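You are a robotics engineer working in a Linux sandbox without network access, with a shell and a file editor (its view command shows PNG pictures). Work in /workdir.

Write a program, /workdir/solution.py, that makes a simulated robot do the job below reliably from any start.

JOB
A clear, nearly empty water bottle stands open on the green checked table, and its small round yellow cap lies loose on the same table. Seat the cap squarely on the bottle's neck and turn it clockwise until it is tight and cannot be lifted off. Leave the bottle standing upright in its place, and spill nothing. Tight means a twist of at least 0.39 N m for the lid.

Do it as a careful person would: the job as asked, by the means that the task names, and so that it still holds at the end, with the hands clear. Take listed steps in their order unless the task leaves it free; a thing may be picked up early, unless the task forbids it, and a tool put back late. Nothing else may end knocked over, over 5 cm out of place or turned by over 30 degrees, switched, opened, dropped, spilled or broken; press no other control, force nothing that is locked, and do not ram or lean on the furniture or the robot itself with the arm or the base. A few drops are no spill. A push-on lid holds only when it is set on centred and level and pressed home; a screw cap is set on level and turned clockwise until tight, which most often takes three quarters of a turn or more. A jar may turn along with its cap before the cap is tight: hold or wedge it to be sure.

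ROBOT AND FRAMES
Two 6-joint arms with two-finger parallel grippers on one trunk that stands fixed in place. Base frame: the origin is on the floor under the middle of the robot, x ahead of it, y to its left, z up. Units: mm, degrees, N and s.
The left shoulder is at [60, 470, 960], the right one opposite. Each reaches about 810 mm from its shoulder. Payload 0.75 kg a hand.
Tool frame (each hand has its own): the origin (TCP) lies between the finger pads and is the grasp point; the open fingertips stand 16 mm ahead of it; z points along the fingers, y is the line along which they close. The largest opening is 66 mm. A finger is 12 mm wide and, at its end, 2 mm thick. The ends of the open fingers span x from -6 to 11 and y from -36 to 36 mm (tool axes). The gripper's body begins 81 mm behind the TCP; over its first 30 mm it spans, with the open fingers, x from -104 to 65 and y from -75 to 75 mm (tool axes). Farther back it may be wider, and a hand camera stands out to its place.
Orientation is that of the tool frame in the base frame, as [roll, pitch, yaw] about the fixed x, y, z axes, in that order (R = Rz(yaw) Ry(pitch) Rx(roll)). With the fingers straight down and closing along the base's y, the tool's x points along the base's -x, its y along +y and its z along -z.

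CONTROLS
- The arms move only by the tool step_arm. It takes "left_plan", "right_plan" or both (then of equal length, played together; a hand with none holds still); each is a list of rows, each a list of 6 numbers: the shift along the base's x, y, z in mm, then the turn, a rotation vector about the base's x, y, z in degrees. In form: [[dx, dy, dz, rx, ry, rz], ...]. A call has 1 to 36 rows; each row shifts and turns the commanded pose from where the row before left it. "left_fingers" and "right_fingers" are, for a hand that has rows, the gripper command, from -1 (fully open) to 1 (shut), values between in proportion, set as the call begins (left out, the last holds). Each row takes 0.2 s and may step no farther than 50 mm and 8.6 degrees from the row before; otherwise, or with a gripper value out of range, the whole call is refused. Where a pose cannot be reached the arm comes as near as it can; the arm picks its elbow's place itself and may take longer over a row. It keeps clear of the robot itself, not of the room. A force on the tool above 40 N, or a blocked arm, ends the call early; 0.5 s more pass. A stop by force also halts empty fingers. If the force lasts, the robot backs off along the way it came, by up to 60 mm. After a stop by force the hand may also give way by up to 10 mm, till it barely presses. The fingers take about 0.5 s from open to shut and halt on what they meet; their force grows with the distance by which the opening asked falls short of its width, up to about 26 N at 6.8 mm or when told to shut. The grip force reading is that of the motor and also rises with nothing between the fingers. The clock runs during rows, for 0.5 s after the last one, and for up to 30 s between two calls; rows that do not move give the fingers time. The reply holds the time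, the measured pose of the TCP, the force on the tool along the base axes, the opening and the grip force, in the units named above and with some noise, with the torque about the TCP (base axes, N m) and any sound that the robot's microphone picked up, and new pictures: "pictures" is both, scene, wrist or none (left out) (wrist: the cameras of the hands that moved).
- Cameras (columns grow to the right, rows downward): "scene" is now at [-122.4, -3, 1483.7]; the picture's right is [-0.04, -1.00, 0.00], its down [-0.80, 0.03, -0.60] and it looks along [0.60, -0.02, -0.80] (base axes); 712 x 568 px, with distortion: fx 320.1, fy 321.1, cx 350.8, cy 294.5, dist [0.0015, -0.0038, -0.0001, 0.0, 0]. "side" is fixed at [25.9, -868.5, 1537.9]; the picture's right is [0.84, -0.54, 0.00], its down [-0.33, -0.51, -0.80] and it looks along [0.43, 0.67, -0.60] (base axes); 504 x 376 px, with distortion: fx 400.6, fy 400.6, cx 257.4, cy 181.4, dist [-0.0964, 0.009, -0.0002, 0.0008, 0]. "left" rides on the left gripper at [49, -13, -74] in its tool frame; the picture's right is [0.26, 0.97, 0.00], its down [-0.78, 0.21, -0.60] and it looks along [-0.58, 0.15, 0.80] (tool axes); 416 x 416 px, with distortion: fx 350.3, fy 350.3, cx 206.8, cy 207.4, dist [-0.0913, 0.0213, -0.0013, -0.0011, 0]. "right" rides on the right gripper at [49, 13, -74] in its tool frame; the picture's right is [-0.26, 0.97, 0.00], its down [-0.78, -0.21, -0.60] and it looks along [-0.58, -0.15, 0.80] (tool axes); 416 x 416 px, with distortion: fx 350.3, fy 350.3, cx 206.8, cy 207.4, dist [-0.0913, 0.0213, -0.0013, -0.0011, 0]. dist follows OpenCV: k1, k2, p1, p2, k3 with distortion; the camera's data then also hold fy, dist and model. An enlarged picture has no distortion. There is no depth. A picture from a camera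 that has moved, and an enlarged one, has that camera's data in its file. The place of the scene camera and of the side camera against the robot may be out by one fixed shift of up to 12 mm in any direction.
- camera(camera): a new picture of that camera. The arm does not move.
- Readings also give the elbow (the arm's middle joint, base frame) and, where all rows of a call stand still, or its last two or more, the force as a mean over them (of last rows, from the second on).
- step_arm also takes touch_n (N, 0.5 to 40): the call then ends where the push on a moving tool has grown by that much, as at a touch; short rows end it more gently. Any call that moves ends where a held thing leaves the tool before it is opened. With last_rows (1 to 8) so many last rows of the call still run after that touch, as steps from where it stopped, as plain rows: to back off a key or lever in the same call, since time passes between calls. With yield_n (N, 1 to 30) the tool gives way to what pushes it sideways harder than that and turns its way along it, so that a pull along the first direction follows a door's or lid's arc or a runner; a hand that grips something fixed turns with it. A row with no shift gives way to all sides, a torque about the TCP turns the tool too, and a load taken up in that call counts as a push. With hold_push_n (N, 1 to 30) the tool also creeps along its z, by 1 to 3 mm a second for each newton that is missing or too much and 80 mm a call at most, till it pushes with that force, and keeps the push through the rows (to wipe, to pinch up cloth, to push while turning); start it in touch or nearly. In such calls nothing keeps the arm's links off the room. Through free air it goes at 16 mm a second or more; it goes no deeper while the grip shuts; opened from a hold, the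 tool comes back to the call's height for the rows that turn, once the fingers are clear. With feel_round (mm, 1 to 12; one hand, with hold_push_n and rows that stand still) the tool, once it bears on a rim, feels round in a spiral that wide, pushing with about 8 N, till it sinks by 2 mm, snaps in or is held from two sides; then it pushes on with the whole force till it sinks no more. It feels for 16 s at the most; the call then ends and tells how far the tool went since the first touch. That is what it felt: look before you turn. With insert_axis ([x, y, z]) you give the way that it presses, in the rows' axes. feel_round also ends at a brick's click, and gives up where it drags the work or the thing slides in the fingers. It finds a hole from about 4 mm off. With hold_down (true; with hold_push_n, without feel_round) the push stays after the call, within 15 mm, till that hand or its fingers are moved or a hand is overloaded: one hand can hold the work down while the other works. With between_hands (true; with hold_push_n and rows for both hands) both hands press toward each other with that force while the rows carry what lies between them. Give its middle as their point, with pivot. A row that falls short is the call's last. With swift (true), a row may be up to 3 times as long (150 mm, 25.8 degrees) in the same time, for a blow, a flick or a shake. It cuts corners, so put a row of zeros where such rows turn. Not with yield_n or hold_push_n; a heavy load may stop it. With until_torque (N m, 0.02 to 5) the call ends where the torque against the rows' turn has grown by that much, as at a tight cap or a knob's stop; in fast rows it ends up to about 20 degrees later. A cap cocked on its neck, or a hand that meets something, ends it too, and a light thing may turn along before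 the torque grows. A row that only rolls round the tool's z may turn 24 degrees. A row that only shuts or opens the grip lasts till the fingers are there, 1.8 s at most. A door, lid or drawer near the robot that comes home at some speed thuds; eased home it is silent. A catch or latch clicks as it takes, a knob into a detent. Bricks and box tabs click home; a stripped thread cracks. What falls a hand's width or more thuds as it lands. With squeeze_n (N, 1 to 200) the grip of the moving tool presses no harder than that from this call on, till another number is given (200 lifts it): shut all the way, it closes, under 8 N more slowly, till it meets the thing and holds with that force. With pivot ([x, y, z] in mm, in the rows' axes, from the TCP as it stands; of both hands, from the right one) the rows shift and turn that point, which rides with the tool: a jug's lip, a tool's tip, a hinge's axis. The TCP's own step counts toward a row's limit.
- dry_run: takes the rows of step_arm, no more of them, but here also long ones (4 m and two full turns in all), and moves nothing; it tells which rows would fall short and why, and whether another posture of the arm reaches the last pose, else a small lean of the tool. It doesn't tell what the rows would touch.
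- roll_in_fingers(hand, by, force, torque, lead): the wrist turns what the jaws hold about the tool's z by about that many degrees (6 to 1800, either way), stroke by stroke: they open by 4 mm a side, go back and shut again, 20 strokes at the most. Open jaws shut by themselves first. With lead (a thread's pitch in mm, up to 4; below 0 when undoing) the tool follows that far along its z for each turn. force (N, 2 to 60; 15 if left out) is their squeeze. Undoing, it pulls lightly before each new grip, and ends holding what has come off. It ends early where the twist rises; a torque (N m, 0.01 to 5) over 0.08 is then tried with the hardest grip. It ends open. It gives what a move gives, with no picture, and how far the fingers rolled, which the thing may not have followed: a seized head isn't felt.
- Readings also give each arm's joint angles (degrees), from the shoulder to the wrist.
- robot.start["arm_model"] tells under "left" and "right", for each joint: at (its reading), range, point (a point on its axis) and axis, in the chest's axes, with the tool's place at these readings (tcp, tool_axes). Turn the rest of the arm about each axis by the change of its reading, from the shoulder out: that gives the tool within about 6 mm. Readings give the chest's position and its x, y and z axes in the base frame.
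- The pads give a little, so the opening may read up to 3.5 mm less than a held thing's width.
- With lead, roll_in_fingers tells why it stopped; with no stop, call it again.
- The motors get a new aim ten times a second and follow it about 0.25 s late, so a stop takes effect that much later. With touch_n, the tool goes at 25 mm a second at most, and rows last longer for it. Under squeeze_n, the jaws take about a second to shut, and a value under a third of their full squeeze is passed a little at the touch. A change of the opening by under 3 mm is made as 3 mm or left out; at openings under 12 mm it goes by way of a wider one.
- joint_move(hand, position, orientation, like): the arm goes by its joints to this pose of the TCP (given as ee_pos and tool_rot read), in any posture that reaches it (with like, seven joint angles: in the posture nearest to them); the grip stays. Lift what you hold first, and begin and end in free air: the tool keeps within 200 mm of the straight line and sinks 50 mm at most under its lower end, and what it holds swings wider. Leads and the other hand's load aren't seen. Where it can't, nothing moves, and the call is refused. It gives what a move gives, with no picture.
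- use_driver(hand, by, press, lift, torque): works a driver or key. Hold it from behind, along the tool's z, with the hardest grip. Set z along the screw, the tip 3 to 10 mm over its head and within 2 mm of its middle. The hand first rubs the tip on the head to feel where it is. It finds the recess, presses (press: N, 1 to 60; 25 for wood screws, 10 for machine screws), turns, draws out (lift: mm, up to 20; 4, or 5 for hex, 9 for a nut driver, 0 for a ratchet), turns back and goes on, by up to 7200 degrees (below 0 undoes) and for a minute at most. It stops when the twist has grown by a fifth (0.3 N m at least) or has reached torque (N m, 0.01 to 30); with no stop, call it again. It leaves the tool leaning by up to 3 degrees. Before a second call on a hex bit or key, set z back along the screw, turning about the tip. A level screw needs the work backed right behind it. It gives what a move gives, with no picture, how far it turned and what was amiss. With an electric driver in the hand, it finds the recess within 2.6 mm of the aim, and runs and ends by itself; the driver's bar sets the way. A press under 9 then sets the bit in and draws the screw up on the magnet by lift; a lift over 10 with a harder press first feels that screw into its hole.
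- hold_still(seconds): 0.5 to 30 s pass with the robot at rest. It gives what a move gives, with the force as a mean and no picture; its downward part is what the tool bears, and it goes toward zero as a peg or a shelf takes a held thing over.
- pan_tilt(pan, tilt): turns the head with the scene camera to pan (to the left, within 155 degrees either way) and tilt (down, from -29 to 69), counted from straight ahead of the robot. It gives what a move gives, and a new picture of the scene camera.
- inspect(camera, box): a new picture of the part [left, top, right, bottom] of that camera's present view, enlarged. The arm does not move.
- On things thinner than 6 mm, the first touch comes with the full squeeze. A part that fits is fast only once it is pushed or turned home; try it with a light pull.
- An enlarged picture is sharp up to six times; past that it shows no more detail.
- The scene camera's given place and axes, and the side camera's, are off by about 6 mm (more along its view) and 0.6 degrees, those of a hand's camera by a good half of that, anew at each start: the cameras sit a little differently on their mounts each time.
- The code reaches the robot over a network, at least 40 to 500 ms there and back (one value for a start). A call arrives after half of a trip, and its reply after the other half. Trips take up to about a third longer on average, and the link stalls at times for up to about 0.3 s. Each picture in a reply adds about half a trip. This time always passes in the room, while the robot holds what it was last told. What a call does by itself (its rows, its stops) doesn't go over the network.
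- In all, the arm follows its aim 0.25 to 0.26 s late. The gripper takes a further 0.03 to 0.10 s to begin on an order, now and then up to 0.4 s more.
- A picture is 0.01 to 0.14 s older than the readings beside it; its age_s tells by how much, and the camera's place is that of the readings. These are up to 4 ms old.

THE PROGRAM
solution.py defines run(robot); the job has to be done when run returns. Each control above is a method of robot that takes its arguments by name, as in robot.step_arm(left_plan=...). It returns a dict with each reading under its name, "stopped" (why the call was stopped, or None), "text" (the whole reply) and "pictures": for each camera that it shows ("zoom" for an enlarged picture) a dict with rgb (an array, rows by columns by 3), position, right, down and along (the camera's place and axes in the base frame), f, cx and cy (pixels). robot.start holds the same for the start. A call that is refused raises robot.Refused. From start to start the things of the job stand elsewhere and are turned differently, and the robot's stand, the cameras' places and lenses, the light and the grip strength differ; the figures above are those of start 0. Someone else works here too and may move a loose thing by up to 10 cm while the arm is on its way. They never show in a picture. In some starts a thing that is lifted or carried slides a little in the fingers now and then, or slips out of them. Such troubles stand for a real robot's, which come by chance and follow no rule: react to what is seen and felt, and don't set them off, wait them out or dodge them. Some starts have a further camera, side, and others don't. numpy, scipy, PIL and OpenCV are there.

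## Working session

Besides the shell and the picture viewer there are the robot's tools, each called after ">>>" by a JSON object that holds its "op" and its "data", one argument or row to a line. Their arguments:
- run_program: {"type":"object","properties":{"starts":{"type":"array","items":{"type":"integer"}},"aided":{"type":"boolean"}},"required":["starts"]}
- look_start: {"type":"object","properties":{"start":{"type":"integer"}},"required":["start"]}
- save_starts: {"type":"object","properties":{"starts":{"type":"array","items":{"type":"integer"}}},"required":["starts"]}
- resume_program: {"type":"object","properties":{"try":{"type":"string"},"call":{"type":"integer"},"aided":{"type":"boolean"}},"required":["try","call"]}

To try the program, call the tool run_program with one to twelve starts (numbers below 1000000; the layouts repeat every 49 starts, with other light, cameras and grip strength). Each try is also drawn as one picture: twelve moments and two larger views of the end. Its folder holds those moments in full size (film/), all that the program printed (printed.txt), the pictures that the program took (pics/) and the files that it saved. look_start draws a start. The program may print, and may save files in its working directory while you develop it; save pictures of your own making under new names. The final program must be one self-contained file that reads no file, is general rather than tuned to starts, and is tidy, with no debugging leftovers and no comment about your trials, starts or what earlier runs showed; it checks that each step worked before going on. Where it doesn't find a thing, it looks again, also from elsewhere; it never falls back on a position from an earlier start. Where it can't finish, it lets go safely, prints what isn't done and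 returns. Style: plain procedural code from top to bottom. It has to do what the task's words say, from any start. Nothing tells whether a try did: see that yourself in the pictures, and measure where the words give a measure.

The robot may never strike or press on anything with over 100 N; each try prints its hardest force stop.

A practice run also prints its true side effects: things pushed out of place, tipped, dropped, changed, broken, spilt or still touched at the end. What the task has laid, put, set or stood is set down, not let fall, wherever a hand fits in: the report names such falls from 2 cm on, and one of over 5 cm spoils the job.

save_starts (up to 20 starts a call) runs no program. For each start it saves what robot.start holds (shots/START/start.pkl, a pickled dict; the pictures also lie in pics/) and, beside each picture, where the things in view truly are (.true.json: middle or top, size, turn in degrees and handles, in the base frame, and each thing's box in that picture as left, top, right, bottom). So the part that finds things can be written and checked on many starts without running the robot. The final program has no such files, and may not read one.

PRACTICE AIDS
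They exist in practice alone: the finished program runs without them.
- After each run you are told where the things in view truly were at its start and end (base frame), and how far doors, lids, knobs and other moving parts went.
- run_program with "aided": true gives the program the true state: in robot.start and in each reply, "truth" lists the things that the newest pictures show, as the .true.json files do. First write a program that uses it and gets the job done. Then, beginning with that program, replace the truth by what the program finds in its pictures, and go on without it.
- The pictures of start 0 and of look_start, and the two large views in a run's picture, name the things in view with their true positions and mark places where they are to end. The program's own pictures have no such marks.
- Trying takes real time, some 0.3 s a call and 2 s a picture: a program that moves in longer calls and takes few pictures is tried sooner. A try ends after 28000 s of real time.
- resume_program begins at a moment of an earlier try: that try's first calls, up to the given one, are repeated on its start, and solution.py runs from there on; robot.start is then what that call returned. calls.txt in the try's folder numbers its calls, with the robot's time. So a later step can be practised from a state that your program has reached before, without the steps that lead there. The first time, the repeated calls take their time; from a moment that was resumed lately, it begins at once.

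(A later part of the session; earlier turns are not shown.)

```bash
cd /workdir && ls runs/022_start6 && cut -c1-260 runs/022_start6/printed.txt | grep -v "^    fit\|^    lean\|^    mount\|camera \[\|inspect \[" | sed -n 1,200p
```

```text
calls.txt
film
film.png
log.pkl
pics
printed.txt
solution.py
  1   3.5 L [329.7, 420.3, 1104.2] q7 9.6 F [7.3, -2.4, -2.3] M [0.07, -0.37, 0.09] op 66.1/0.1    | bottle [395, -116, 856] y-16.0 t0
  2   8.0 R [429.0, -430.8, 1100.3] q7 96.4 F [-15.3, -0.7, -10.0] M [0.05, -0.32, 0.02] op 66.1/0.0    | bottle [395, -116, 856] y-16.0 t0
  5  13.4 R [419.9, -399.5, 1100.4] q7 59.3 F [1.9, 0.1, 5.7] M [-0.35, 0.09, -0.23] op 66.1/0.0    | bottle [395, -116, 856] y-16.0 t0
  6 pan_tilt [0, 48]
 10  18.9 R [381.5, -267.0, 1080.3] q7 52.6 F [4.5, -2.3, 4.7] M [0.09, 0.0, 0.36] op 66.1/0.1    | bottle [395, -116, 856] y-16.0 t0
 11  21.0 R [381.4, -268.0, 989.2] q7 34.3 F [-1.3, 1.9, 4.6] M [-0.26, -0.03, -0.26] op 66.1/0.1    | bottle [395, -116, 856] y-16.0 t0 | lid [450, 100, 756] y-90.0 t0
 14  24.9 R [388.3, -195.1, 935.5] q7 25.1 F [-10.5, -4.3, 5.5] M [0.26, 0.0, 0.21] op 66.1/0.0    | bottle [395, -116, 856] y-16.0 t0 | lid [450, 100, 756] y-90.0 t0
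    in hand [19.5  0.7 82.5]
 17  27.8 R [394.5, -151.3, 934.4] q7 26.3 F [-10.8, -5.8, 6.4] M [0.24, -0.04, 0.25] op 66.1/0.0    | bottle [395, -116, 856] y-16.0 t0 | lid [450, 100, 756] y-90.0 t0
    in hand [20.  -2.  37.9]
 20  30.9 R [397.6, -116.4, 933.1] q7 27.2 F [-10.6, -7.1, 5.4] M [0.25, -0.1, 0.3] op 66.1/0.0    | bottle [395, -116, 856] y-16.0 t0 | lid [450, 100, 756] y-90.0 t0
 21  32.3 R [396.9, -116.5, 932.5] q7 26.7 F [9.2, 3.9, -8.9] M [0.05, 0.01, 0.0] op 66.1/0.0    | bottle [395, -116, 856] y-16.0 t0 | lid [450, 100, 756] y-90.0 t0
 22  33.7 R [394.6, -117.4, 932.9] q7 26.8 F [11.1, 7.9, -10.3] M [-0.33, 0.02, -0.18] op 66.1/0.1    | bottle [395, -116, 856] y-16.0 t0 | lid [450, 100, 756] y-90.0 t0
 23  35.2 R [396.1, -118.1, 935.7] q7 27.7 F [-2.8, 0.0, -9.9] M [0.29, -0.04, 0.03] op 66.1/0.0    | bottle [395, -116, 856] y-16.0 t0 | lid [450, 100, 756] y-90.0 t0
    in hand [18.2 -1.1  4.3]
 26  38.3 R [397.4, -118.2, 937.3] q7 27.7 F [-2.8, -0.1, -6.9] M [-0.24, 0.03, -0.24] op 40.0/0.0 {'right_fingers': -0.21212121212121215}   | bottle [395, -116, 856] y-16.0 t0 | lid [450, 100, 756] y-90.0 t0
 27  40.4 R [397.6, -118.0, 938.1] q7 27.7 F [-3.0, -1.6, -0.2] M [-0.14, 0.07, -0.13] op 29.6/32.4 {'right_fingers': 1.0}   | bottle [397, -116, 857] y-16.0 t1 | lid [450, 100, 756] y-90.0 t0
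 28 pan_tilt [0, 48]
 32  47.5 L [442.7, 105.9, 863.7] q7 -0.9 F [-16.6, 15.8, -1.1] M [-0.23, -0.25, 0.07] op 66.1/0.0    | bottle [398, -115, 859] y-16.0 t0 | lid [450, 100, 756] y-90.0 t0
 35  50.8 L [451.4, 101.9, 821.2] q7 -0.8 F [-16.4, 15.6, 1.3] M [0.01, 0.18, -0.02] op 66.1/0.0    | bottle [398, -115, 860] y-16.0 t0 | lid [450, 100, 756] y-90.0 t0
    in hand [ 1.9  1.5 68.8]
 38  54.2 L [452.6, 101.7, 788.4] q7 -0.5 F [2.2, -2.4, 4.7] M [0.19, 0.33, 0.03] op 66.1/0.0    | bottle [398, -115, 860] y-16.0 t0 | lid [450, 100, 756] y-90.0 t0
    in hand [ 1.7  0.6 35.5]
 41  57.1 L [454.5, 100.1, 764.6] q7 -0.3 F [-15.5, 14.1, 4.3] M [0.32, 0.19, -0.07] op 66.1/0.0    | bottle [399, -115, 861] y-16.0 t0 | lid [450, 100, 756] y-90.0 t0
 42  58.6 L [454.2, 102.2, 764.6] q7 -0.4 F [-1.3, 0.4, -0.1] M [-0.22, -0.24, 0.02] op 66.1/0.0    | bottle [399, -115, 861] y-16.0 t0 | lid [450, 100, 756] y-90.0 t0
    in hand [ 2.4 -0.3 11.7]
 45  62.0 L [454.0, 102.7, 764.2] q7 -0.4 F [11.8, -12.5, 1.5] M [0.23, 0.28, 0.01] op 40.0/0.3 {'left_fingers': -0.21212121212121215}   | bottle [399, -115, 861] y-16.0 t0 | lid [450, 100, 756] y-90.0 t0
 46  64.1 L [453.7, 102.5, 764.2] q7 -0.4 F [6.5, -8.1, 0.3] M [0.11, 0.16, 0.04] op 30.2/32.7 {'left_fingers': 1.0}   | bottle [399, -115, 861] y-16.0 t1 | lid [450, 100, 757] y-90.0 t0
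 47  66.9 L [454.5, 101.9, 864.3] q7 -1.2 F [-0.5, 0.8, -8.9] M [-0.14, -0.31, 0.02] op 30.2/33.1    | bottle [399, -115, 862] y-16.0 t1 | lid [451, 101, 857] y-91.0 t1
 48  70.2 L [386.8, 294.1, 1078.8] q7 28.3 F [7.2, -4.8, -0.7] M [-0.36, -0.25, -0.04] op 29.9/33.0    | bottle [399, -115, 862] y-16.0 t1 | lid [384, 293, 1070] y-50.0 t2
 49  71.6 L [380.1, 301.1, 1060.3] q7 27.4 F [14.1, -10.3, 7.3] M [0.31, 0.26, 0.08] op 29.9/33.0    | bottle [399, -115, 862] y-16.0 t1 | lid [377, 300, 1051] y-50.0 t1
 50  73.4 R [397.7, -118.0, 963.2] q7 32.2 F [9.7, 3.3, -11.4] M [0.31, -0.01, 0.13] op 29.3/32.8    | bottle [396, -116, 883] y-16.0 t1 | lid [377, 300, 1051] y-50.0 t1
 51  75.0 R [398.7, -117.9, 972.0] q7 32.4 F [-1.3, -0.9, -10.7] M [-0.3, 0.0, -0.09] op 29.3/32.8    | bottle [398, -115, 892] y-16.0 t1 | lid [377, 300, 1051] y-50.0 t1
 52  79.9 R [423.7, 134.9, 953.7] q7 31.7 F [-12.5, -18.4, 4.6] M [0.24, -0.09, 0.28] op 29.3/33.3    | bottle [423, 135, 873] y-26.0 t1 | lid [376, 300, 1051] y-50.0 t1
 53  81.3 R [424.7, 137.2, 960.6] q7 32.8 F [-6.0, -5.0, -2.5] M [-0.23, 0.11, -0.27] op 29.3/33.1    | bottle [423, 139, 880] y-26.0 t1 | lid [376, 300, 1051] y-50.0 t1
 55  83.3 R [424.2, 136.9, 956.4] q7 31.3 F [9.8, 13.0, -7.5] M [0.35, 0.08, 0.12] op 29.3/32.8    | bottle [425, 136, 875] y-26.0 t1 | lid [376, 300, 1051] y-50.0 t1
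 56  84.8 R [423.4, 135.5, 955.3] q7 29.9 F [0.6, 0.7, 2.8] M [0.33, -0.04, 0.16] op 29.3/32.7    | bottle [425, 135, 874] y-26.0 t1 | lid [376, 300, 1051] y-50.0 t1
 57  86.4 R [423.7, 135.2, 949.2] q7 29.5 F [-2.4, -3.1, 4.5] M [-0.29, -0.01, -0.09] op 29.3/32.7    | bottle [425, 134, 868] y-26.0 t2 | lid [376, 300, 1052] y-50.0 t1
 58  88.0 R [423.5, 135.1, 943.2] q7 28.8 F [-2.4, -3.6, 3.6] M [-0.36, 0.0, -0.16] op 29.3/33.2    | bottle [425, 134, 862] y-26.0 t2 | lid [376, 301, 1052] y-50.0 t1
 59  89.7 R [423.5, 134.8, 938.1] q7 28.2 F [-3.1, -3.8, 5.4] M [-0.45, 0.03, -0.13] op 29.3/32.9    | bottle [425, 134, 857] y-26.0 t1 | lid [376, 301, 1052] y-50.0 t1
 60  91.5 R [423.4, 134.7, 938.0] q7 27.6 F [-5.7, -7.9, 7.4] M [-0.42, 0.05, -0.14] op 29.3/33.0    | bottle [425, 134, 857] y-26.0 t1 | lid [376, 301, 1052] y-50.0 t1
 61  93.1 R [423.5, 134.7, 938.0] q7 27.0 F [-7.7, -11.7, 10.2] M [-0.38, 0.05, -0.08] op 29.3/32.8    | bottle [425, 134, 857] y-26.0 t1 | lid [376, 301, 1052] y-50.0 t1
 62  94.4 R [423.9, 134.7, 937.9] q7 27.7 F [0.4, -1.1, 1.1] M [0.44, -0.13, 0.11] op 29.3/33.2    | bottle [425, 134, 857] y-26.0 t1 | lid [376, 301, 1052] y-50.0 t1
 63  96.4 R [423.9, 134.8, 936.5] q7 27.8 F [0.1, -0.1, 1.3] M [0.29, -0.02, 0.1] op 66.1/0.0 {'right_fingers': -1.0}   | bottle [426, 133, 856] y-26.0 t0 | lid [376, 301, 1052] y-50.0 t1
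 66  99.2 R [427.8, 133.5, 938.5] q7 23.7 F [-11.1, -13.5, 7.2] M [-0.4, 0.06, -0.1] op 66.1/0.1    | bottle [426, 133, 856] y-26.0 t0 | lid [376, 301, 1053] y-50.0 t1
 67 100.7 R [426.3, 134.5, 938.1] q7 24.2 F [-7.2, -10.6, 4.9] M [0.0, 0.0, -0.01] op 66.1/0.0    | bottle [426, 133, 856] y-26.0 t0 | lid [376, 301, 1053] y-50.0 t1
 68 102.1 R [425.7, 134.2, 932.1] q7 24.4 F [-12.7, -13.2, 6.5] M [-0.26, 0.09, -0.18] op 66.1/0.0    | bottle [426, 133, 856] y-26.0 t0 | lid [376, 301, 1053] y-50.0 t1
 69 103.5 R [427.5, 133.6, 931.4] q7 24.1 F [1.3, 1.1, -3.0] M [0.07, -0.08, 0.14] op 66.1/0.1    | bottle [426, 133, 856] y-26.0 t0 | lid [376, 301, 1053] y-50.0 t1
 70 105.0 R [426.8, 134.2, 931.9] q7 24.1 F [7.8, 9.2, -7.1] M [-0.09, -0.05, 0.05] op 66.1/0.0    | bottle [426, 133, 856] y-26.0 t0 | lid [376, 301, 1053] y-50.0 t1
    in hand [21.4 -0.   4.1]
 73 107.6 R [425.1, 134.5, 930.5] q7 23.8 F [10.5, 14.3, -8.0] M [0.28, 0.04, 0.09] op 66.1/0.0    | bottle [426, 133, 856] y-26.0 t0 | lid [376, 301, 1053] y-50.0 t1
 74 109.0 R [427.7, 132.9, 930.5] q7 24.3 F [8.7, 12.0, -10.4] M [0.28, -0.15, 0.17] op 66.1/0.0    | bottle [426, 133, 856] y-26.0 t0 | lid [376, 301, 1053] y-50.0 t1
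 75 110.5 R [427.6, 133.7, 931.5] q7 23.9 F [0.9, 0.2, -6.9] M [-0.32, 0.11, -0.12] op 66.1/0.0    | bottle [426, 133, 856] y-26.0 t0 | lid [376, 301, 1054] y-50.0 t1
 76 111.9 R [426.4, 134.1, 933.8] q7 23.7 F [0.6, 0.9, -7.9] M [-0.2, 0.15, -0.14] op 66.1/0.1    | bottle [426, 133, 856] y-26.0 t0 | lid [376, 301, 1054] y-50.0 t1
    in hand [19.4  0.6  4.1]
 79 115.2 R [425.9, 134.7, 936.3] q7 23.4 F [5.6, 3.9, -9.2] M [0.04, -0.07, 0.13] op 40.0/0.0 {'right_fingers': -0.21212121212121215}   | bottle [426, 133, 856] y-26.0 t0 | lid [376, 301, 1054] y-50.0 t1
 80 117.2 R [424.7, 135.6, 937.8] q7 23.5 F [0.0, -0.8, -0.8] M [-0.1, 0.0, 0.05] op 30.2/32.8 {'right_fingers': 1.0}   | bottle [425, 133, 858] y-26.0 t1 | lid [376, 301, 1054] y-50.0 t1
 81 pan_tilt [0, 48]
 82 121.1 L [426.8, 131.6, 1066.7] q7 41.0 F [-19.9, 20.8, -13.1] M [-0.19, -0.26, -0.08] op 29.9/32.6    | bottle [426, 134, 860] y-26.0 t1 | lid [423, 131, 1059] y-50.0 t1
 83 122.6 L [427.6, 132.6, 1065.6] q7 40.4 F [22.5, -20.5, 12.1] M [0.32, 0.18, 0.08] op 29.9/33.2    | bottle [426, 134, 860] y-26.0 t1 | lid [424, 132, 1058] y-51.0 t1
 84 124.0 L [426.5, 134.8, 1070.9] q7 40.5 F [-4.0, 2.2, -9.0] M [-0.24, -0.31, -0.07] op 29.9/33.1    | bottle [426, 134, 861] y-26.0 t1 | lid [423, 134, 1063] y-51.0 t1
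 87 126.8 L [431.2, 137.3, 1028.0] q7 41.8 F [21.7, -20.1, 7.8] M [0.13, 0.34, -0.05] op 29.9/33.2    | bottle [426, 134, 862] y-26.0 t1 | lid [428, 136, 1020] y-49.0 t1
 90 129.7 L [423.7, 137.7, 1008.2] q7 42.0 F [19.2, -18.1, 5.8] M [0.35, 0.19, 0.05] op 29.9/33.5    | bottle [426, 135, 863] y-26.0 t1 | lid [421, 136, 1000] y-49.0 t1
 91 131.1 L [422.8, 137.4, 1007.9] q7 41.8 F [-7.9, 8.5, -5.8] M [-0.28, -0.2, -0.05] op 29.9/32.6    | bottle [426, 135, 863] y-26.0 t1 | lid [420, 135, 1000] y-50.0 t1
 92 132.5 L [425.4, 137.2, 1007.9] q7 41.8 F [-16.9, 16.7, -7.2] M [-0.33, -0.18, -0.08] op 29.9/32.8    | bottle [426, 135, 863] y-26.0 t1 | lid [422, 136, 1000] y-50.0 t1
 93 134.0 L [425.5, 136.0, 1004.0] q7 41.8 F [-1.0, 1.0, 4.5] M [0.33, 0.15, 0.0] op 29.9/33.1    | bottle [426, 135, 864] y-26.0 t1 | lid [422, 134, 996] y-50.0 t1
 94 137.7 L [426.4, 135.2, 994.3] q7 41.7 F [8.2, -5.4, 5.3] M [0.29, 0.19, -0.03] op 29.9/33.3    | bottle [426, 135, 865] y-26.0 t2 | lid [423, 133, 986] y-50.0 t0
    cap over neck [-1.16, -0.32, 28.32, 0.98] share 0.59 114
 99 143.4 L [427.4, 135.9, 994.1] q7 41.5 F [2.9, -2.1, 3.4] M [0.29, 0.12, -0.05] op 29.9/32.9    | bottle [426, 135, 866] y-26.0 t2 | lid [424, 134, 986] y-51.0 t0
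    cap over neck [0.21, 0.15, 27.66, 0.31] share 0.53 111
104 148.8 L [427.8, 136.7, 978.4] q7 41.5 F [6.4, -6.0, 7.1] M [0.34, 0.18, -0.03] op 29.9/32.8    | bottle [425, 135, 864] y-26.0 t1 | lid [424, 135, 970] y-51.0 t1
    above seat -2.0
105 152.2 L [428.6, 135.3, 970.5] q7 -13.3 F [11.6, -11.8, 20.3] M [0.63, 0.19, 0.08] op 29.9/32.9 {'hold_push_n': 5, 'until_torque': 0.2}   | bottle [427, 134, 857] y-26.0 t1 | lid [426, 135, 963] y-106.0 t1
    turned 55 twist 0.07
106 155.6 L [426.4, 135.1, 969.6] q7 -68.2 F [3.8, -3.4, 18.9] M [0.23, 0.61, 0.1] op 29.9/32.6 {'hold_push_n': 5, 'until_torque': 0.2}   | bottle [426, 135, 856] y-26.0 t0 | lid [425, 135, 962] y-161.0 t0
    turned 110 twist 0.08
107 159.1 L [426.0, 135.7, 968.9] q7 -122.8 F [9.6, -7.7, 21.7] M [0.12, 0.61, 0.11] op 29.9/32.5 {'hold_push_n': 5, 'until_torque': 0.2}   | bottle [426, 135, 857] y-26.0 t0 | lid [426, 134, 961] y144.0 t0
    turned 164 twist 0.09
108 161.1 L [429.0, 139.8, 968.1] q7 -122.8 F [8.0, -3.6, 19.7] M [-0.21, -0.01, 0.07] op 65.0/0.0 {'left_fingers': -1.0}   | bottle [431, 131, 857] y-27.0 t1 | lid [433, 130, 961] y144.0 t1
109 162.6 L [424.4, 138.3, 969.4] q7 -123.1 F [-14.8, 13.7, -6.1] M [-0.2, -0.32, 0.05] op 65.8/0.1    | bottle [429, 133, 857] y-27.0 t1 | lid [428, 133, 961] y144.0 t1
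110 168.0 L [425.7, 134.9, 971.6] q7 39.3 F [-8.1, 8.4, -2.7] M [-0.25, -0.14, -0.03] op 65.8/0.0    | bottle [428, 135, 858] y-27.0 t1 | lid [426, 134, 963] y144.0 t1
111 169.4 L [431.7, 140.2, 966.2] q7 41.8 F [17.7, -17.1, 3.4] M [0.16, 0.31, -0.05] op 65.8/0.0    | bottle [428, 135, 858] y-27.0 t1 | lid [426, 134, 963] y144.0 t1
112 170.8 L [431.4, 141.2, 970.9] q7 41.7 F [0.1, -0.3, -9.0] M [-0.13, -0.31, 0.02] op 65.8/0.1    | bottle [428, 135, 859] y-26.0 t1 | lid [426, 134, 963] y144.0 t1
    in hand [ 4.2 -4.8 10.5]
115 173.5 L [426.5, 136.9, 972.6] q7 41.1 F [19.2, -16.3, 3.9] M [0.21, 0.3, 0.03] op 65.8/0.0    | bottle [428, 136, 859] y-26.0 t1 | lid [425, 134, 964] y144.0 t1
116 175.0 L [428.0, 138.5, 973.4] q7 41.3 F [-10.4, 10.6, -4.3] M [-0.18, -0.04, -0.06] op 65.8/0.1    | bottle [428, 136, 859] y-26.0 t1 | lid [425, 134, 964] y144.0 t1
117 176.4 L [428.5, 136.8, 976.5] q7 41.5 F [-15.8, 15.1, -5.5] M [-0.25, -0.27, -0.07] op 65.8/0.1    | bottle [427, 136, 860] y-26.0 t1 | lid [425, 134, 964] y144.0 t1
118 177.8 L [429.9, 137.3, 973.1] q7 41.0 F [-10.8, 10.6, -1.5] M [0.15, 0.34, 0.1] op 65.8/0.0    | bottle [427, 136, 860] y-26.0 t2 | lid [425, 135, 964] y144.0 t2
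119 179.2 L [428.7, 135.4, 971.7] q7 41.4 F [2.7, -2.3, 3.4] M [0.08, -0.12, -0.03] op 65.8/0.0    | bottle [427, 136, 860] y-26.0 t2 | lid [425, 135, 965] y144.0 t2
    in hand [ 1.5  1.8 10. ]
122 181.9 L [427.8, 138.9, 971.1] q7 41.0 F [0.2, -0.4, -2.4] M [-0.35, -0.16, -0.01] op 65.8/0.0    | bottle [427, 136, 860] y-26.0 t2 | lid [425, 135, 965] y144.0 t2
123 183.4 L [429.7, 136.8, 972.7] q7 41.6 F [2.5, -2.1, -4.6] M [0.27, 0.17, -0.04] op 65.8/0.0    | bottle [427, 136, 860] y-26.0 t2 | lid [425, 135, 965] y144.0 t2
124 184.8 L [428.7, 136.6, 973.1] q7 41.2 F [4.4, -4.0, -3.7] M [-0.1, -0.28, 0.02] op 65.8/0.1    | bottle [427, 136, 861] y-26.0 t2 | lid [425, 135, 965] y144.0 t2
    in hand [ 2.   0.7 11.2]
127 188.3 L [428.9, 137.0, 974.3] q7 41.0 F [-1.3, 0.9, -6.3] M [-0.31, -0.17, 0.07] op 40.0/0.1 {'left_fingers': -0.21212121212121215}   | bottle [427, 136, 861] y-26.0 t2 | lid [425, 135, 966] y144.0 t2
128 190.4 L [427.8, 137.4, 975.8] q7 41.1 F [-8.2, 8.7, -4.3] M [-0.18, -0.35, -0.03] op 30.4/33.5 {'left_fingers': 1.0}   | bottle [426, 137, 862] y-26.0 t2 | lid [423, 135, 967] y144.0 t2
129 193.8 L [429.8, 134.7, 970.2] q7 -14.4 F [12.6, -10.6, 16.6] M [0.63, 0.19, 0.08] op 30.7/33.3 {'hold_push_n': 5, 'until_torque': 0.2}   | bottle [429, 132, 857] y-27.0 t2 | lid [427, 135, 961] y90.0 t2
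    turned 220 twist 0.08
130 196.4 L [428.0, 134.4, 969.6] q7 -51.3 F [4.7, -2.5, 3.0] M [0.2, 0.17, -0.52] op 30.7/33.0 {'hold_push_n': 5, 'until_torque': 0.2} stopped in row 9 (left hand): the torque grew by the amount asked; the commanded pose is now the measured one  | bottle [427
    turned 257 twist -0.52
131 198.4 R [426.9, 135.2, 946.4] q7 24.3 F [-0.2, 0.5, -0.6] M [0.01, 0.04, -0.05] op 66.1/0.1 {'right_fingers': -1.0}   | bottle [427, 133, 857] y-26.0 t1 | lid [426, 135, 961] y54.0 t1
132 200.4 R [426.7, 132.4, 906.8] q7 22.0 F [-11.3, -15.6, 8.5] M [-0.4, 0.06, -0.09] op 66.1/0.0    | bottle [427, 133, 857] y-26.0 t1 | lid [426, 135, 961] y55.0 t1
133 202.1 R [426.4, 135.8, 915.8] q7 22.8 F [-5.9, -7.5, -1.3] M [-0.03, 0.01, -0.12] op 66.1/0.0    | bottle [427, 133, 857] y-26.0 t1 | lid [426, 135, 961] y55.0 t1
134 204.1 R [427.3, 135.1, 916.4] q7 22.7 F [-2.2, -3.9, 0.3] M [0.18, -0.13, 0.09] op 44.7/32.8 {'right_fingers': 1.0}   | bottle [426, 133, 857] y-26.0 t1 | lid [426, 135, 961] y55.0 t1
135 205.7 L [428.1, 134.5, 969.8] q7 -50.4 F [-1.4, 1.3, 0.5] M [-0.05, 0.03, 0.39] op 30.4/33.2    | bottle [427, 133, 857] y-26.0 t1 | lid [426, 135, 961] y54.0 t1
    twist 0.3
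136 207.3 L [428.5, 134.9, 969.5] q7 -52.9 F [5.5, -4.5, 3.9] M [0.09, 0.2, 0.37] op 30.4/32.9    | bottle [427, 133, 857] y-29.0 t1 | lid [427, 135, 961] y51.0 t1
    twist 0.28
137 208.9 L [428.0, 135.9, 969.6] q7 -55.8 F [-8.4, 6.9, 1.1] M [-0.24, -0.41, 0.31] op 30.4/33.0    | bottle [427, 134, 857] y-32.0 t1 | lid [427, 136, 961] y49.0 t1
    twist 0.22
138 211.1 L [428.3, 136.2, 969.6] q7 -57.8 F [-0.3, 2.3, -1.1] M [-0.04, -0.04, 0.37] op 30.4/32.8    | bottle [427, 134, 857] y-33.0 t1 | lid [427, 136, 961] y47.0 t1
    twist 0.28
139 212.7 L [427.9, 136.5, 970.1] q7 -59.7 F [-16.7, 14.9, -3.4] M [-0.27, -0.55, 0.52] op 30.4/32.4    | bottle [427, 135, 857] y-35.0 t1 | lid [427, 137, 961] y45.0 t1
    twist 0.43
140 214.3 L [428.1, 136.6, 970.1] q7 -62.2 F [-8.0, 8.3, -0.4] M [-0.16, -0.18, 0.53] op 30.4/32.8    | bottle [427, 135, 857] y-36.0 t1 | lid [427, 137, 961] y42.0 t1
    twist 0.44
141 215.9 L [428.7, 136.9, 969.7] q7 -65.2 F [-7.1, 7.0, -0.4] M [0.06, -0.35, 0.45] op 30.4/32.8    | bottle [427, 135, 857] y-39.0 t1 | lid [428, 137, 961] y39.0 t1
    twist 0.37
142 217.6 L [429.0, 136.9, 969.8] q7 -66.8 F [-15.5, 13.3, -2.3] M [-0.31, -0.31, 0.61] op 30.4/32.7    | bottle [427, 135, 857] y-39.0 t1 | lid [428, 137, 961] y38.0 t1
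    twist 0.52
143 219.2 L [429.6, 136.8, 970.1] q7 -69.5 F [2.5, -1.7, 2.1] M [0.32, 0.1, 0.66] op 30.4/33.1    | bottle [428, 134, 857] y-40.0 t2 | lid [429, 137, 961] y35.0 t2
    twist 0.58
144 220.8 L [429.7, 136.7, 969.9] q7 -69.2 F [0.6, 0.2, 0.0] M [-0.04, 0.03, 0.18] op 30.4/33.0    | bottle [428, 134, 857] y-40.0 t2 | lid [429, 137, 961] y36.0 t2
145 223.4 L [428.8, 137.7, 984.6] q7 -69.0 F [-18.6, 17.8, -16.5] M [-0.37, -0.59, 0.23] op 30.4/32.9    | bottle [427, 136, 872] y-40.0 t1 | lid [428, 138, 975] y36.0 t1
    pull -0.1
146 225.1 L [430.8, 136.6, 980.0] q7 -69.1 F [11.6, -9.3, 7.5] M [0.35, 0.16, 0.13] op 30.4/32.9    | bottle [430, 135, 867] y-40.0 t1 | lid [430, 137, 971] y36.0 t1
147 227.1 L [429.4, 134.9, 979.4] q7 -69.9 F [8.2, -6.6, 4.3] M [0.29, 0.23, 0.02] op 65.5/0.1 {'left_fingers': -1.0}   | bottle [430, 135, 866] y-40.0 t1 | lid [429, 137, 970] y36.0 t1
148 229.5 L [434.2, 135.8, 1058.5] q7 -70.1 F [-22.5, 18.6, -12.7] M [-0.22, -0.32, 0.01] op 65.5/0.1    | bottle [429, 135, 866] y-40.0 t1 | lid [429, 137, 969] y36.0 t1
149 234.5 L [330.9, 420.8, 1099.9] q7 10.8 F [12.5, -3.8, 5.1] M [-0.2, -0.3, -0.05] op 65.5/0.1    | bottle [429, 135, 865] y-40.0 t2 | lid [429, 138, 968] y36.0 t2
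150 236.7 R [429.0, 136.2, 929.4] q7 22.7 F [-1.4, -2.6, 2.6] M [-0.31, 0.06, -0.07] op 65.8/0.0 {'right_fingers': -1.0}   | bottle [429, 132, 856] y-40.0 t0 | lid [429, 132, 960] y36.0 t0
151 238.3 R [425.1, 129.6, 910.0] q7 28.7 F [12.5, 17.3, -11.0] M [0.32, -0.01, 0.09] op 65.8/0.1    | bottle [429, 132, 856] y-40.0 t0 | lid [429, 132, 960] y36.0 t0
152 239.9 R [426.8, 131.8, 933.1] q7 29.3 F [-1.3, -3.5, -8.4] M [0.31, -0.02, 0.13] op 65.8/0.0    | bottle [429, 132, 856] y-40.0 t0 | lid [429, 132, 960] y36.0 t0
153 241.3 R [426.7, 131.7, 936.6] q7 28.9 F [14.8, 19.1, -9.5] M [-0.32, 0.03, -0.11] op 65.8/0.1    | bottle [429, 132, 856] y-40.0 t0 | lid [429, 132, 960] y36.0 t0
    in hand [15.9  2.1  5.2]
156 244.1 R [428.6, 132.1, 943.6] q7 29.8 F [-9.2, -9.7, 3.2] M [-0.22, 0.07, -0.21] op 65.8/0.0    | bottle [429, 132, 856] y-40.0 t0 | lid [429, 132, 960] y36.0 t0
157 245.6 R [430.2, 131.8, 939.7] q7 28.8 F [-10.2, -14.2, 5.1] M [0.22, -0.14, 0.28] op 65.8/0.1    | bottle [429, 132, 856] y-40.0 t0 | lid [429, 132, 960] y36.0 t0
158 247.0 R [429.0, 132.3, 934.5] q7 29.5 F [-9.7, -12.3, 6.0] M [0.12, -0.01, 0.05] op 65.8/0.1    | bottle [429, 132, 856] y-40.0 t0 | lid [429, 132, 960] y36.0 t0
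    in hand [18.4 -0.2  4. ]
161 250.3 R [428.2, 133.1, 932.9] q7 29.9 F [-9.9, -14.5, 5.4] M [0.2, -0.11, 0.19] op 40.0/0.1 {'right_fingers': -0.21212121212121215}   | bottle [429, 132, 856] y-40.0 t0 | lid [429, 132, 960] y36.0 t0
162 252.3 R [428.3, 133.4, 933.2] q7 30.1 F [-5.2, -8.1, 5.0] M [-0.03, -0.06, 0.1] op 32.5/32.6 {'right_fingers': 1.0}   | bottle [428, 132, 857] y-40.0 t0 | lid [427, 132, 960] y36.0 t0
163 254.2 R [427.6, 133.1, 946.3] q7 32.9 F [14.1, 16.8, -10.8] M [0.34, -0.03, 0.1] op 32.5/33.1    | bottle [427, 130, 870] y-40.0 t1 | lid [427, 133, 974] y36.0 t1
164 255.8 R [428.0, 133.3, 959.5] q7 33.5 F [5.2, 3.5, -11.5] M [0.19, -0.1, 0.24] op 32.5/33.0    | bottle [428, 132, 883] y-40.0 t0 | lid [428, 132, 987] y36.0 t0
165 260.4 R [395.4, -117.9, 989.2] q7 33.5 F [12.3, 8.0, -10.0] M [-0.28, 0.04, -0.32] op 32.2/33.2    | bottle [395, -116, 912] y-30.0 t2 | lid [395, -119, 1016] y46.0 t2
166 262.1 R [392.5, -118.8, 982.1] q7 30.8 F [3.2, -0.4, 4.3] M [0.29, 0.05, 0.08] op 32.2/33.3    | bottle [395, -118, 905] y-30.0 t2 | lid [391, -120, 1009] y46.0 t2
167 263.7 R [394.4, -117.5, 961.8] q7 30.2 F [-11.0, -6.4, 4.3] M [0.01, 0.02, 0.03] op 32.2/32.8    | bottle [394, -118, 885] y-30.0 t0 | lid [394, -118, 988] y46.0 t0
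169 265.8 R [395.4, -117.4, 958.4] q7 30.7 F [-10.3, -3.1, 4.9] M [-0.33, -0.05, -0.06] op 32.2/33.2    | bottle [394, -118, 881] y-30.0 t1 | lid [395, -118, 985] y46.0 t1
170 267.2 R [397.2, -118.3, 953.9] q7 29.9 F [-5.8, -3.6, 4.7] M [-0.34, 0.0, -0.04] op 32.2/33.3    | bottle [396, -119, 877] y-30.0 t1 | lid [397, -119, 980] y46.0 t1
171 268.9 R [396.9, -118.2, 949.0] q7 29.2 F [-7.6, -1.9, 4.6] M [-0.36, -0.01, -0.07] op 32.2/33.1    | bottle [395, -119, 871] y-30.0 t1 | lid [397, -119, 975] y46.0 t1
172 270.5 R [397.2, -118.4, 942.1] q7 28.3 F [-7.6, -3.3, 5.7] M [-0.35, 0.03, -0.09] op 32.2/33.9    | bottle [396, -119, 865] y-30.0 t1 | lid [397, -119, 968] y46.0 t1
173 272.1 R [396.8, -118.3, 935.7] q7 27.5 F [-9.1, -3.9, 5.5] M [-0.38, 0.02, -0.06] op 32.2/33.1    | bottle [395, -119, 858] y-30.0 t1 | lid [397, -119, 962] y46.0 t1
174 273.7 R [397.0, -118.2, 934.4] q7 26.9 F [-10.0, -4.6, 9.6] M [-0.43, 0.11, -0.05] op 32.2/33.2    | bottle [396, -119, 857] y-30.0 t1 | lid [397, -119, 960] y46.0 t1
175 275.4 R [397.4, -117.9, 934.5] q7 26.5 F [-10.8, -6.2, 13.8] M [-0.46, 0.25, -0.07] op 32.2/33.1    | bottle [396, -118, 857] y-30.0 t1 | lid [397, -118, 960] y46.0 t1
176 276.6 R [397.8, -117.7, 934.5] q7 26.7 F [-0.2, -0.5, -0.6] M [0.53, -0.04, 0.1] op 32.2/32.7    | bottle [396, -118, 857] y-30.0 t1 | lid [397, -118, 960] y46.0 t1
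177 278.6 R [397.4, -117.3, 932.6] q7 26.8 F [-2.1, 0.2, -0.3] M [0.32, -0.03, 0.04] op 66.1/0.0 {'right_fingers': -1.0}   | bottle [395, -119, 856] y-30.0 t0 | lid [395, -119, 960] y46.0 t0
180 282.4 R [388.3, -207.5, 934.3] q7 25.0 F [12.1, 4.1, -10.6] M [-0.3, 0.06, -0.26] op 66.1/0.1    | bottle [395, -119, 856] y-30.0 t0 | lid [395, -119, 960] y46.0 t0
181 284.6 R [392.5, -206.3, 1081.7] q7 52.3 F [-0.6, 0.4, -9.0] M [0.19, -0.02, 0.07] op 66.1/0.1    | bottle [395, -119, 856] y-30.0 t0 | lid [395, -119, 960] y46.0 t0
182 287.3 R [421.5, -402.1, 1105.6] q7 58.0 F [-9.5, 5.9, 0.0] M [-0.08, 0.06, -0.33] op 66.1/0.1    | bottle [395, -119, 856] y-30.0 t0 | lid [395, -119, 960] y46.0 t0
183 pan_tilt [0, 48]
The cap is tight, with 0.58 N m [ 395.  -121.3  949. ] [ 395.5 -113.6]
```

View /workdir/runs/022_start6/film.png

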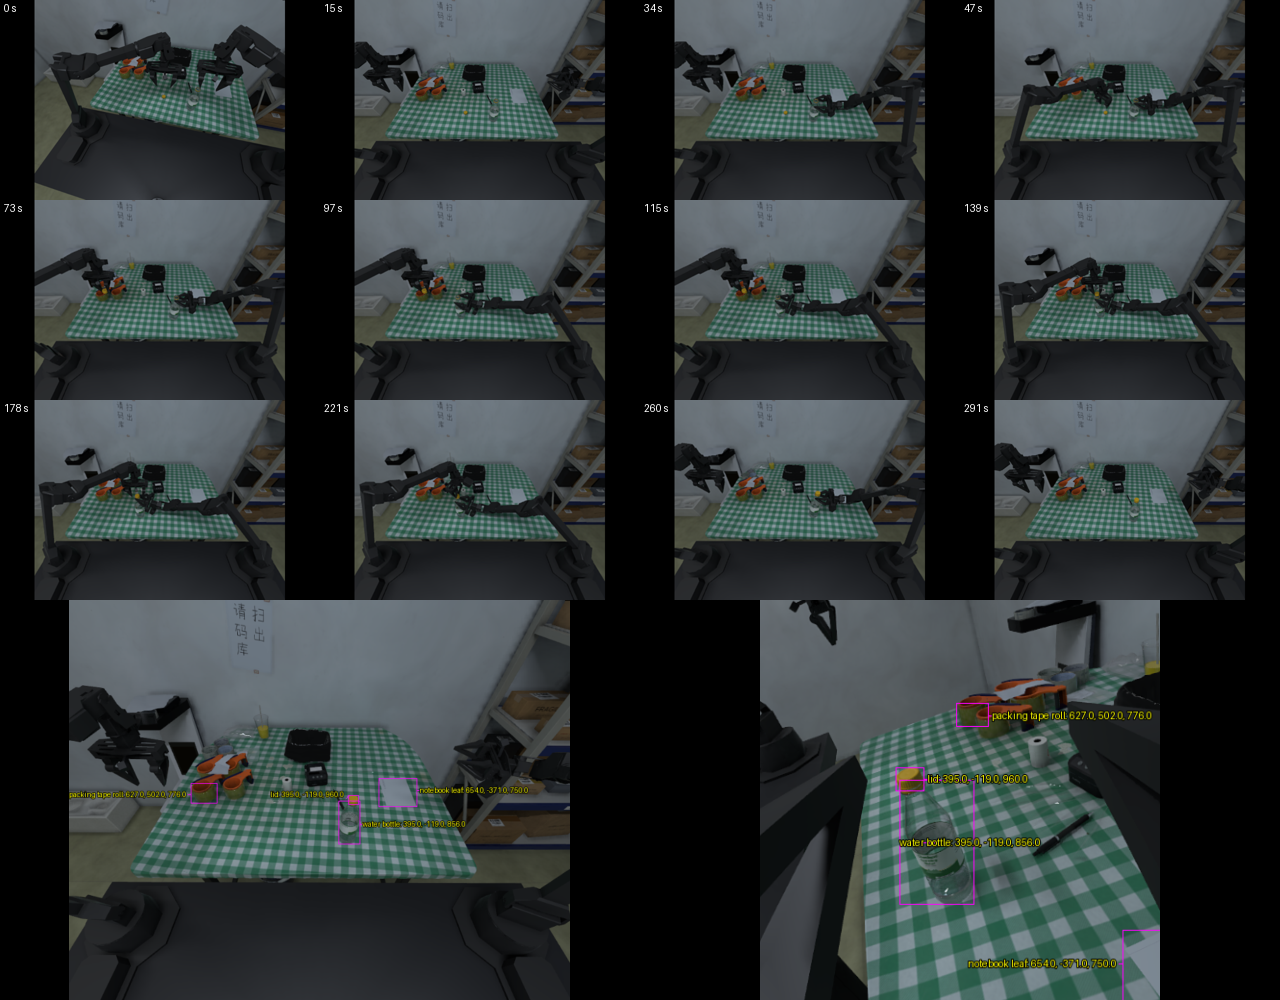

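```bash
cd /workdir && python3 -c "
import pickle
L,S=pickle.load(open('runs/022_start6/log.pkl','rb'))
for n,name,kw,r,st in L:
    if n in (130,143): print(r['text']); print(r.get('truth'))
for n,name,kw,r,st in L:
    if 126<n<150 and 'left_moment' in r: print(n, r['left_moment'], r['right_moment'], r['right_force'], r['right_ee_pos'], r['right_tool_rot'], r['right_opening'])
"; tail -5 runs/022_start6/calls.txt; ls runs
```

```text
clock: 196.4
left_ee_pos: [428.0, 134.4, 969.6]
left_tool_rot: [-179.3, -0.1, 86.5]
left_force: [4.7, -2.5, 3.0]
left_moment: [0.2, 0.17, -0.52]
left_opening: 30.7
left_grasp_force: 33.0
left_joint angles: [42.2, 29.9, 0.0, 64.2, 0.3, 86.6, -51.3]
left_elbow: [209.0, 335.0, 1191.0]
right_ee_pos: [426.9, 135.2, 946.4]
right_tool_rot: [9.6, -79.7, -113.0]
right_force: [4.7, 4.0, -1.4]
right_moment: [-0.41, 0.14, 0.25]
right_opening: 24.1
right_grasp_force: 33.2
right_joint angles: [52.1, 54.8, 0.0, 70.4, 148.1, 51.1, 24.2]
right_elbow: [232.2, -249.2, 1084.1]
left joints allow a turn about the tool's z of: [120.0, -220.0]
chest position: [-0.1, 0.0, 959.9]
chest axes: [[1.0, 0.0, 0.0001], [0.0, 1.0, 0.0], [-0.0001, 0.0, 1.0]]
head pan, tilt: [0.0, 48.1]
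stopped in row 9 (left hand): the torque grew by the amount asked; the commanded pose is now the measured one
[{'name': 'water bottle', 'centre': [427.0, 132.0, 857.0], 'size': [64.0, 64.0, 213.0], 'yaw': -28.0, 'tilt': 1, 'foot_top_z': [749.0, 964.0]}, {'name': 'lid', 'centre': [426.0, 135.0, 961.0], 'size': [32.0, 32.0, 13.0], 'yaw': 53.0, 'tilt': 1, 'foot_top_z': [954.0, 968.0]}, {'name': 'full paper roll', 'centre': [668.0, 133.0, 778.0], 'size': [41.0, 41.0, 57.0], 'yaw': 60.0, 'tilt': 0, 'foot_top_z': [750.0, 807.0]}, {'name': 'printer feed button', 'centre': [698.0, 13.0, 796.0], 'moves': 'slides', 'axis': [0.38, 0.07, -0.92], 'now': -0.0, 'shut_open': [0.0, 2.0]}, {'name': 'printer test button', 'centre': [701.0, -5.0, 796.0], 'moves': 'slides', 'axis': [0.38, 0.07, -0.92], 'now': -0.0, 'shut_open': [0.0, 2.0]}, {'name': 'ballpoint pen', 'centre': [604.0, -98.0, 755.0], 'size': [13.0, 11.0, 130.0], 'yaw': -73.0, 'tilt': 90, 'foot_top_z': [748.0, 762.0]}, {'name': 'printer power button', 'centre': [705.0, -24.0, 796.0], 'moves': 'slides', 'axis': [0.38, 0.07, -0.92], 'now': -0.0, 'shut_open': [0.0, 2.0]}, {'name': 'lid release button', 'centre': [745.0, 50.0, 798.0], 'moves': 'slides', 'axis': [0.0, 0.0, -1.0], 'now': -0.0, 'shut_open': [0.0, 3.0]}, {'name': 'packing tape roll', 'centre': [644.0, 371.0, 776.0], 'size': [90.0, 90.0, 52.0], 'yaw': -34.0, 'tilt': 180, 'foot_top_z': [750.0, 802.0]}, {'name': 'tape dispenser', 'centre': [677.0, 354.0, 783.0], 'size': [154.0, 89.0, 66.0], 'yaw': -34.0, 'tilt': 180, 'foot_top_z': [750.0, 816.0]}, {'name': 'dispenser roller', 'centre': [709.0, 312.0, 780.0], 'moves': 'turns', 'axis': [0.0, 0.0, 1.0], 'pivot': [709.0, 312.0, 780.0], 'now': 0.0, 'shut_open': [0.0, 360.0]}, {'name': 'label printer', 'centre': [743.0, 2.0, 775.0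], 'size': [100.0, 112.0, 51.0], 'yaw': -80.0, 'tilt': 0, 'foot_top_z': [750.0, 801.0]}, {'name': 'paper end', 'centre': [746.0, 2.0, 790.0], 'corners': [[763.0, -24.0, 808.0], [754.0, 31.0, 808.0], [736.0, 28.0, 791.0], [745.0, -27.0, 791.0]], 'top_z': 808.0, 'own_corners': [[747.0, 30.0, 764.0], [756.0, -25.0, 764.0], [763.0, -24.0, 808.0], [754.0, 31.0, 808.0]], 'lies_open': 0.4}, {'name': 'printer lid', 'centre': [770.0, 7.0, 801.0], 'handles': [[746.0, 3.0, 802.0]], 'moves': 'turns', 'axis': [-0.17, 0.98, 0.0], 'pivot': [796.0, 11.0, 797.0], 'now': 0.3, 'shut_open': [0.0, 112.0]}, {'name': 'dispenser roller', 'centre': [688.0, 439.0, 780.0], 'moves': 'turns', 'axis': [0.0, 0.0, 1.0], 'pivot': [688.0, 439.0, 780.0], 'now': 0.0, 'shut_open': [0.0, 360.0]}, {'name': 'tape dispenser', 'centre': [659.0, 483.0, 783.0], 'size': [154.0, 89.0, 66.0], 'yaw': -38.0, 'tilt': 180, 'foot_top_z': [750.0, 816.0]}]
clock: 219.2
left_ee_pos: [429.6, 136.8, 970.1]
left_tool_rot: [-178.4, 0.1, 68.8]
left_force: [2.5, -1.7, 2.1]
left_mean force: [-8.35, 7.34, -1.23]
left_moment: [0.32, 0.1, 0.66]
left_opening: 30.4
left_grasp_force: 33.1
left_joint angles: [41.8, 30.4, 0.0, 63.2, 0.6, 87.9, -69.5]
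left_elbow: [212.1, 334.0, 1187.8]
right_ee_pos: [428.5, 136.0, 922.1]
right_tool_rot: [7.4, -78.9, -111.0]
right_force: [1.2, 2.1, -3.6]
right_mean force: [0.83, 2.04, -3.11]
right_moment: [0.39, 0.07, -0.5]
right_opening: 40.9
right_grasp_force: 27.1
right_joint angles: [52.1, 58.6, 0.0, 68.6, 149.6, 53.4, 22.7]
right_elbow: [236.1, -243.1, 1064.9]
left joints allow a turn about the tool's z of: [100.0, -240.0]
chest position: [-0.0, 0.0, 959.9]
chest axes: [[1.0, 0.0, 0.0], [0.0, 1.0, 0.0], [0.0, 0.0, 1.0]]
head pan, tilt: [0.0, 48.1]
[{'name': 'water bottle', 'centre': [428.0, 134.0, 857.0], 'size': [64.0, 64.0, 213.0], 'yaw': -40.0, 'tilt': 2, 'foot_top_z': [750.0, 965.0]}, {'name': 'lid', 'centre': [429.0, 137.0, 961.0], 'size': [32.0, 32.0, 13.0], 'yaw': 35.0, 'tilt': 2, 'foot_top_z': [954.0, 968.0]}, {'name': 'full paper roll', 'centre': [668.0, 133.0, 778.0], 'size': [41.0, 41.0, 57.0], 'yaw': 60.0, 'tilt': 0, 'foot_top_z': [750.0, 807.0]}, {'name': 'printer feed button', 'centre': [698.0, 13.0, 796.0], 'moves': 'slides', 'axis': [0.38, 0.07, -0.92], 'now': -0.0, 'shut_open': [0.0, 2.0]}, {'name': 'printer test button', 'centre': [701.0, -5.0, 796.0], 'moves': 'slides', 'axis': [0.38, 0.07, -0.92], 'now': -0.0, 'shut_open': [0.0, 2.0]}, {'name': 'ballpoint pen', 'centre': [604.0, -98.0, 755.0], 'size': [13.0, 11.0, 130.0], 'yaw': -73.0, 'tilt': 90, 'foot_top_z': [748.0, 762.0]}, {'name': 'printer power button', 'centre': [705.0, -24.0, 796.0], 'moves': 'slides', 'axis': [0.38, 0.07, -0.92], 'now': -0.0, 'shut_open': [0.0, 2.0]}, {'name': 'lid release button', 'centre': [745.0, 50.0, 798.0], 'moves': 'slides', 'axis': [0.0, 0.0, -1.0], 'now': -0.0, 'shut_open': [0.0, 3.0]}, {'name': 'packing tape roll', 'centre': [644.0, 371.0, 776.0], 'size': [90.0, 90.0, 52.0],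 'yaw': -34.0, 'tilt': 180, 'foot_top_z': [750.0, 802.0]}, {'name': 'tape dispenser', 'centre': [677.0, 354.0, 783.0], 'size': [154.0, 89.0, 66.0], 'yaw': -34.0, 'tilt': 180, 'foot_top_z': [750.0, 816.0]}, {'name': 'dispenser roller', 'centre': [709.0, 312.0, 780.0], 'moves': 'turns', 'axis': [0.0, 0.0, 1.0], 'pivot': [709.0, 312.0, 780.0], 'now': 0.0, 'shut_open': [0.0, 360.0]}, {'name': 'label printer', 'centre': [743.0, 2.0, 775.0], 'size': [100.0, 112.0, 51.0], 'yaw': -80.0, 'tilt': 0, 'foot_top_z': [750.0, 801.0]}, {'name': 'paper end', 'centre': [746.0, 2.0, 790.0], 'corners': [[763.0, -24.0, 808.0], [754.0, 31.0, 808.0], [736.0, 28.0, 791.0], [745.0, -27.0, 791.0]], 'top_z': 808.0, 'own_corners': [[747.0, 30.0, 764.0], [756.0, -25.0, 764.0], [763.0, -24.0, 808.0], [754.0, 31.0, 808.0]], 'lies_open': 0.4}, {'name': 'printer lid', 'centre': [770.0, 7.0, 801.0], 'handles': [[746.0, 3.0, 802.0]], 'moves': 'turns', 'axis': [-0.17, 0.98, 0.0], 'pivot': [796.0, 11.0, 797.0], 'now': 0.3, 'shut_open': [0.0, 112.0]}, {'name': 'dispenser roller', 'centre': [688.0, 439.0, 780.0], 'moves': 'turns', 'axis': [0.0, 0.0, 1.0], 'pivot': [688.0, 439.0, 780.0], 'now': 0.0, 'shut_open': [0.0, 360.0]}, {'name': 'tape dispenser', 'centre': [659.0, 483.0, 783.0], 'size': [154.0, 89.0, 66.0], 'yaw': -38.0, 'tilt': 180, 'foot_top_z': [750.0, 816.0]}]
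127 [-0.31, -0.17, 0.07] [0.03, 0.06, -0.05] [0.7, 1.4, -2.4] [425.8, 136.1, 949.9] [13.8, -78.9, -117.0] 24.1
128 [-0.18, -0.35, -0.03] [-0.26, 0.08, -0.01] [1.2, 1.7, -1.7] [424.6, 136.7, 951.1] [13.1, -78.8, -116.2] 24.1
129 [0.63, 0.19, 0.08] [-0.35, 0.13, -0.12] [1.3, 0.6, -3.5] [428.0, 134.6, 946.4] [13.8, -79.6, -117.3] 24.1
130 [0.2, 0.17, -0.52] [-0.41, 0.14, 0.25] [4.7, 4.0, -1.4] [426.9, 135.2, 946.4] [9.6, -79.7, -113.0] 24.1
131 [0.23, 0.19, -0.07] [0.01, 0.04, -0.05] [-0.2, 0.5, -0.6] [426.9, 135.2, 946.4] [9.6, -79.7, -112.9] 66.1
132 [0.16, 0.13, -0.07] [-0.4, 0.06, -0.09] [-11.3, -15.6, 8.5] [426.7, 132.4, 906.8] [7.0, -80.9, -111.0] 66.1
133 [0.17, 0.15, -0.04] [-0.03, 0.01, -0.12] [-5.9, -7.5, -1.3] [426.4, 135.8, 915.8] [7.7, -79.7, -111.0] 66.1
134 [0.03, 0.14, -0.04] [0.18, -0.13, 0.09] [-2.2, -3.9, 0.3] [427.3, 135.1, 916.4] [8.4, -79.6, -111.8] 44.7
135 [-0.05, 0.03, 0.39] [-0.01, -0.02, -0.17] [-2.2, -4.8, -0.8] [427.6, 135.1, 916.8] [8.2, -79.5, -111.7] 44.4
136 [0.09, 0.2, 0.37] [-0.09, 0.09, -0.37] [-3.6, -4.0, -0.9] [428.3, 135.4, 917.8] [7.3, -79.4, -110.9] 43.8
137 [-0.24, -0.41, 0.31] [0.15, 0.03, -0.24] [-3.2, -3.7, -1.7] [427.7, 135.9, 919.2] [7.1, -79.2, -110.5] 42.9
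138 [-0.04, -0.04, 0.37] [-0.13, 0.22, -0.41] [-1.0, 0.2, -1.3] [428.0, 135.8, 919.9] [7.4, -79.1, -110.9] 42.3
139 [-0.27, -0.55, 0.52] [0.34, 0.05, -0.32] [2.7, 3.1, -5.2] [427.4, 136.1, 920.8] [6.9, -78.9, -110.3] 41.8
140 [-0.16, -0.18, 0.53] [0.38, 0.04, -0.34] [2.7, 3.7, -4.0] [427.7, 136.0, 921.2] [6.8, -78.9, -110.2] 41.5
141 [0.06, -0.35, 0.45] [0.39, 0.12, -0.38] [0.3, 2.5, -4.0] [427.6, 136.3, 921.6] [6.3, -78.9, -109.8] 41.2
142 [-0.31, -0.31, 0.61] [0.38, 0.09, -0.42] [0.1, 0.8, -3.2] [427.9, 136.2, 921.8] [6.4, -78.9, -109.9] 41.2
143 [0.32, 0.1, 0.66] [0.39, 0.07, -0.5] [1.2, 2.1, -3.6] [428.5, 136.0, 922.1] [7.4, -78.9, -111.0] 40.9
144 [-0.04, 0.03, 0.18] [0.33, 0.02, -0.17] [1.4, 1.7, -3.1] [428.8, 135.8, 921.9] [7.6, -79.0, -111.2] 40.9
145 [-0.37, -0.59, 0.23] [-0.15, 0.28, -0.24] [-2.8, -2.5, 4.6] [427.8, 136.9, 936.7] [5.6, -77.6, -108.9] 40.9
146 [0.35, 0.16, 0.13] [0.41, 0.08, 0.01] [0.1, -1.2, 0.5] [429.9, 135.7, 932.2] [8.0, -78.3, -111.6] 40.9
147 [0.29, 0.23, 0.02] [0.1, 0.08, -0.07] [0.1, -0.7, 1.2] [429.8, 136.1, 931.2] [9.3, -78.4, -112.9] 40.9
148 [-0.22, -0.32, 0.01] [0.08, 0.05, -0.03] [-0.3, -1.4, 2.1] [429.4, 135.8, 930.5] [9.3, -78.5, -112.8] 40.9
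149 [-0.2, -0.3, -0.05] [0.07, 0.07, -0.01] [-1.7, -1.7, 0.9] [429.0, 136.2, 929.5] [9.3, -78.6, -112.7] 40.9
182 287.3 s step_arm
183 288.6 s pan_tilt
184 289.1 s camera
185 289.6 s inspect
186 290.2 s inspect
004_start4
005_start4
006_start4
007_start6
007_start9
008_start6
009_start6
010_start6
011_start6
012_start6
013_start6
014_start6
015_start6
016_start6
017_start6
018_start6
019_start6
020_start6
021_start6
022_start6
```

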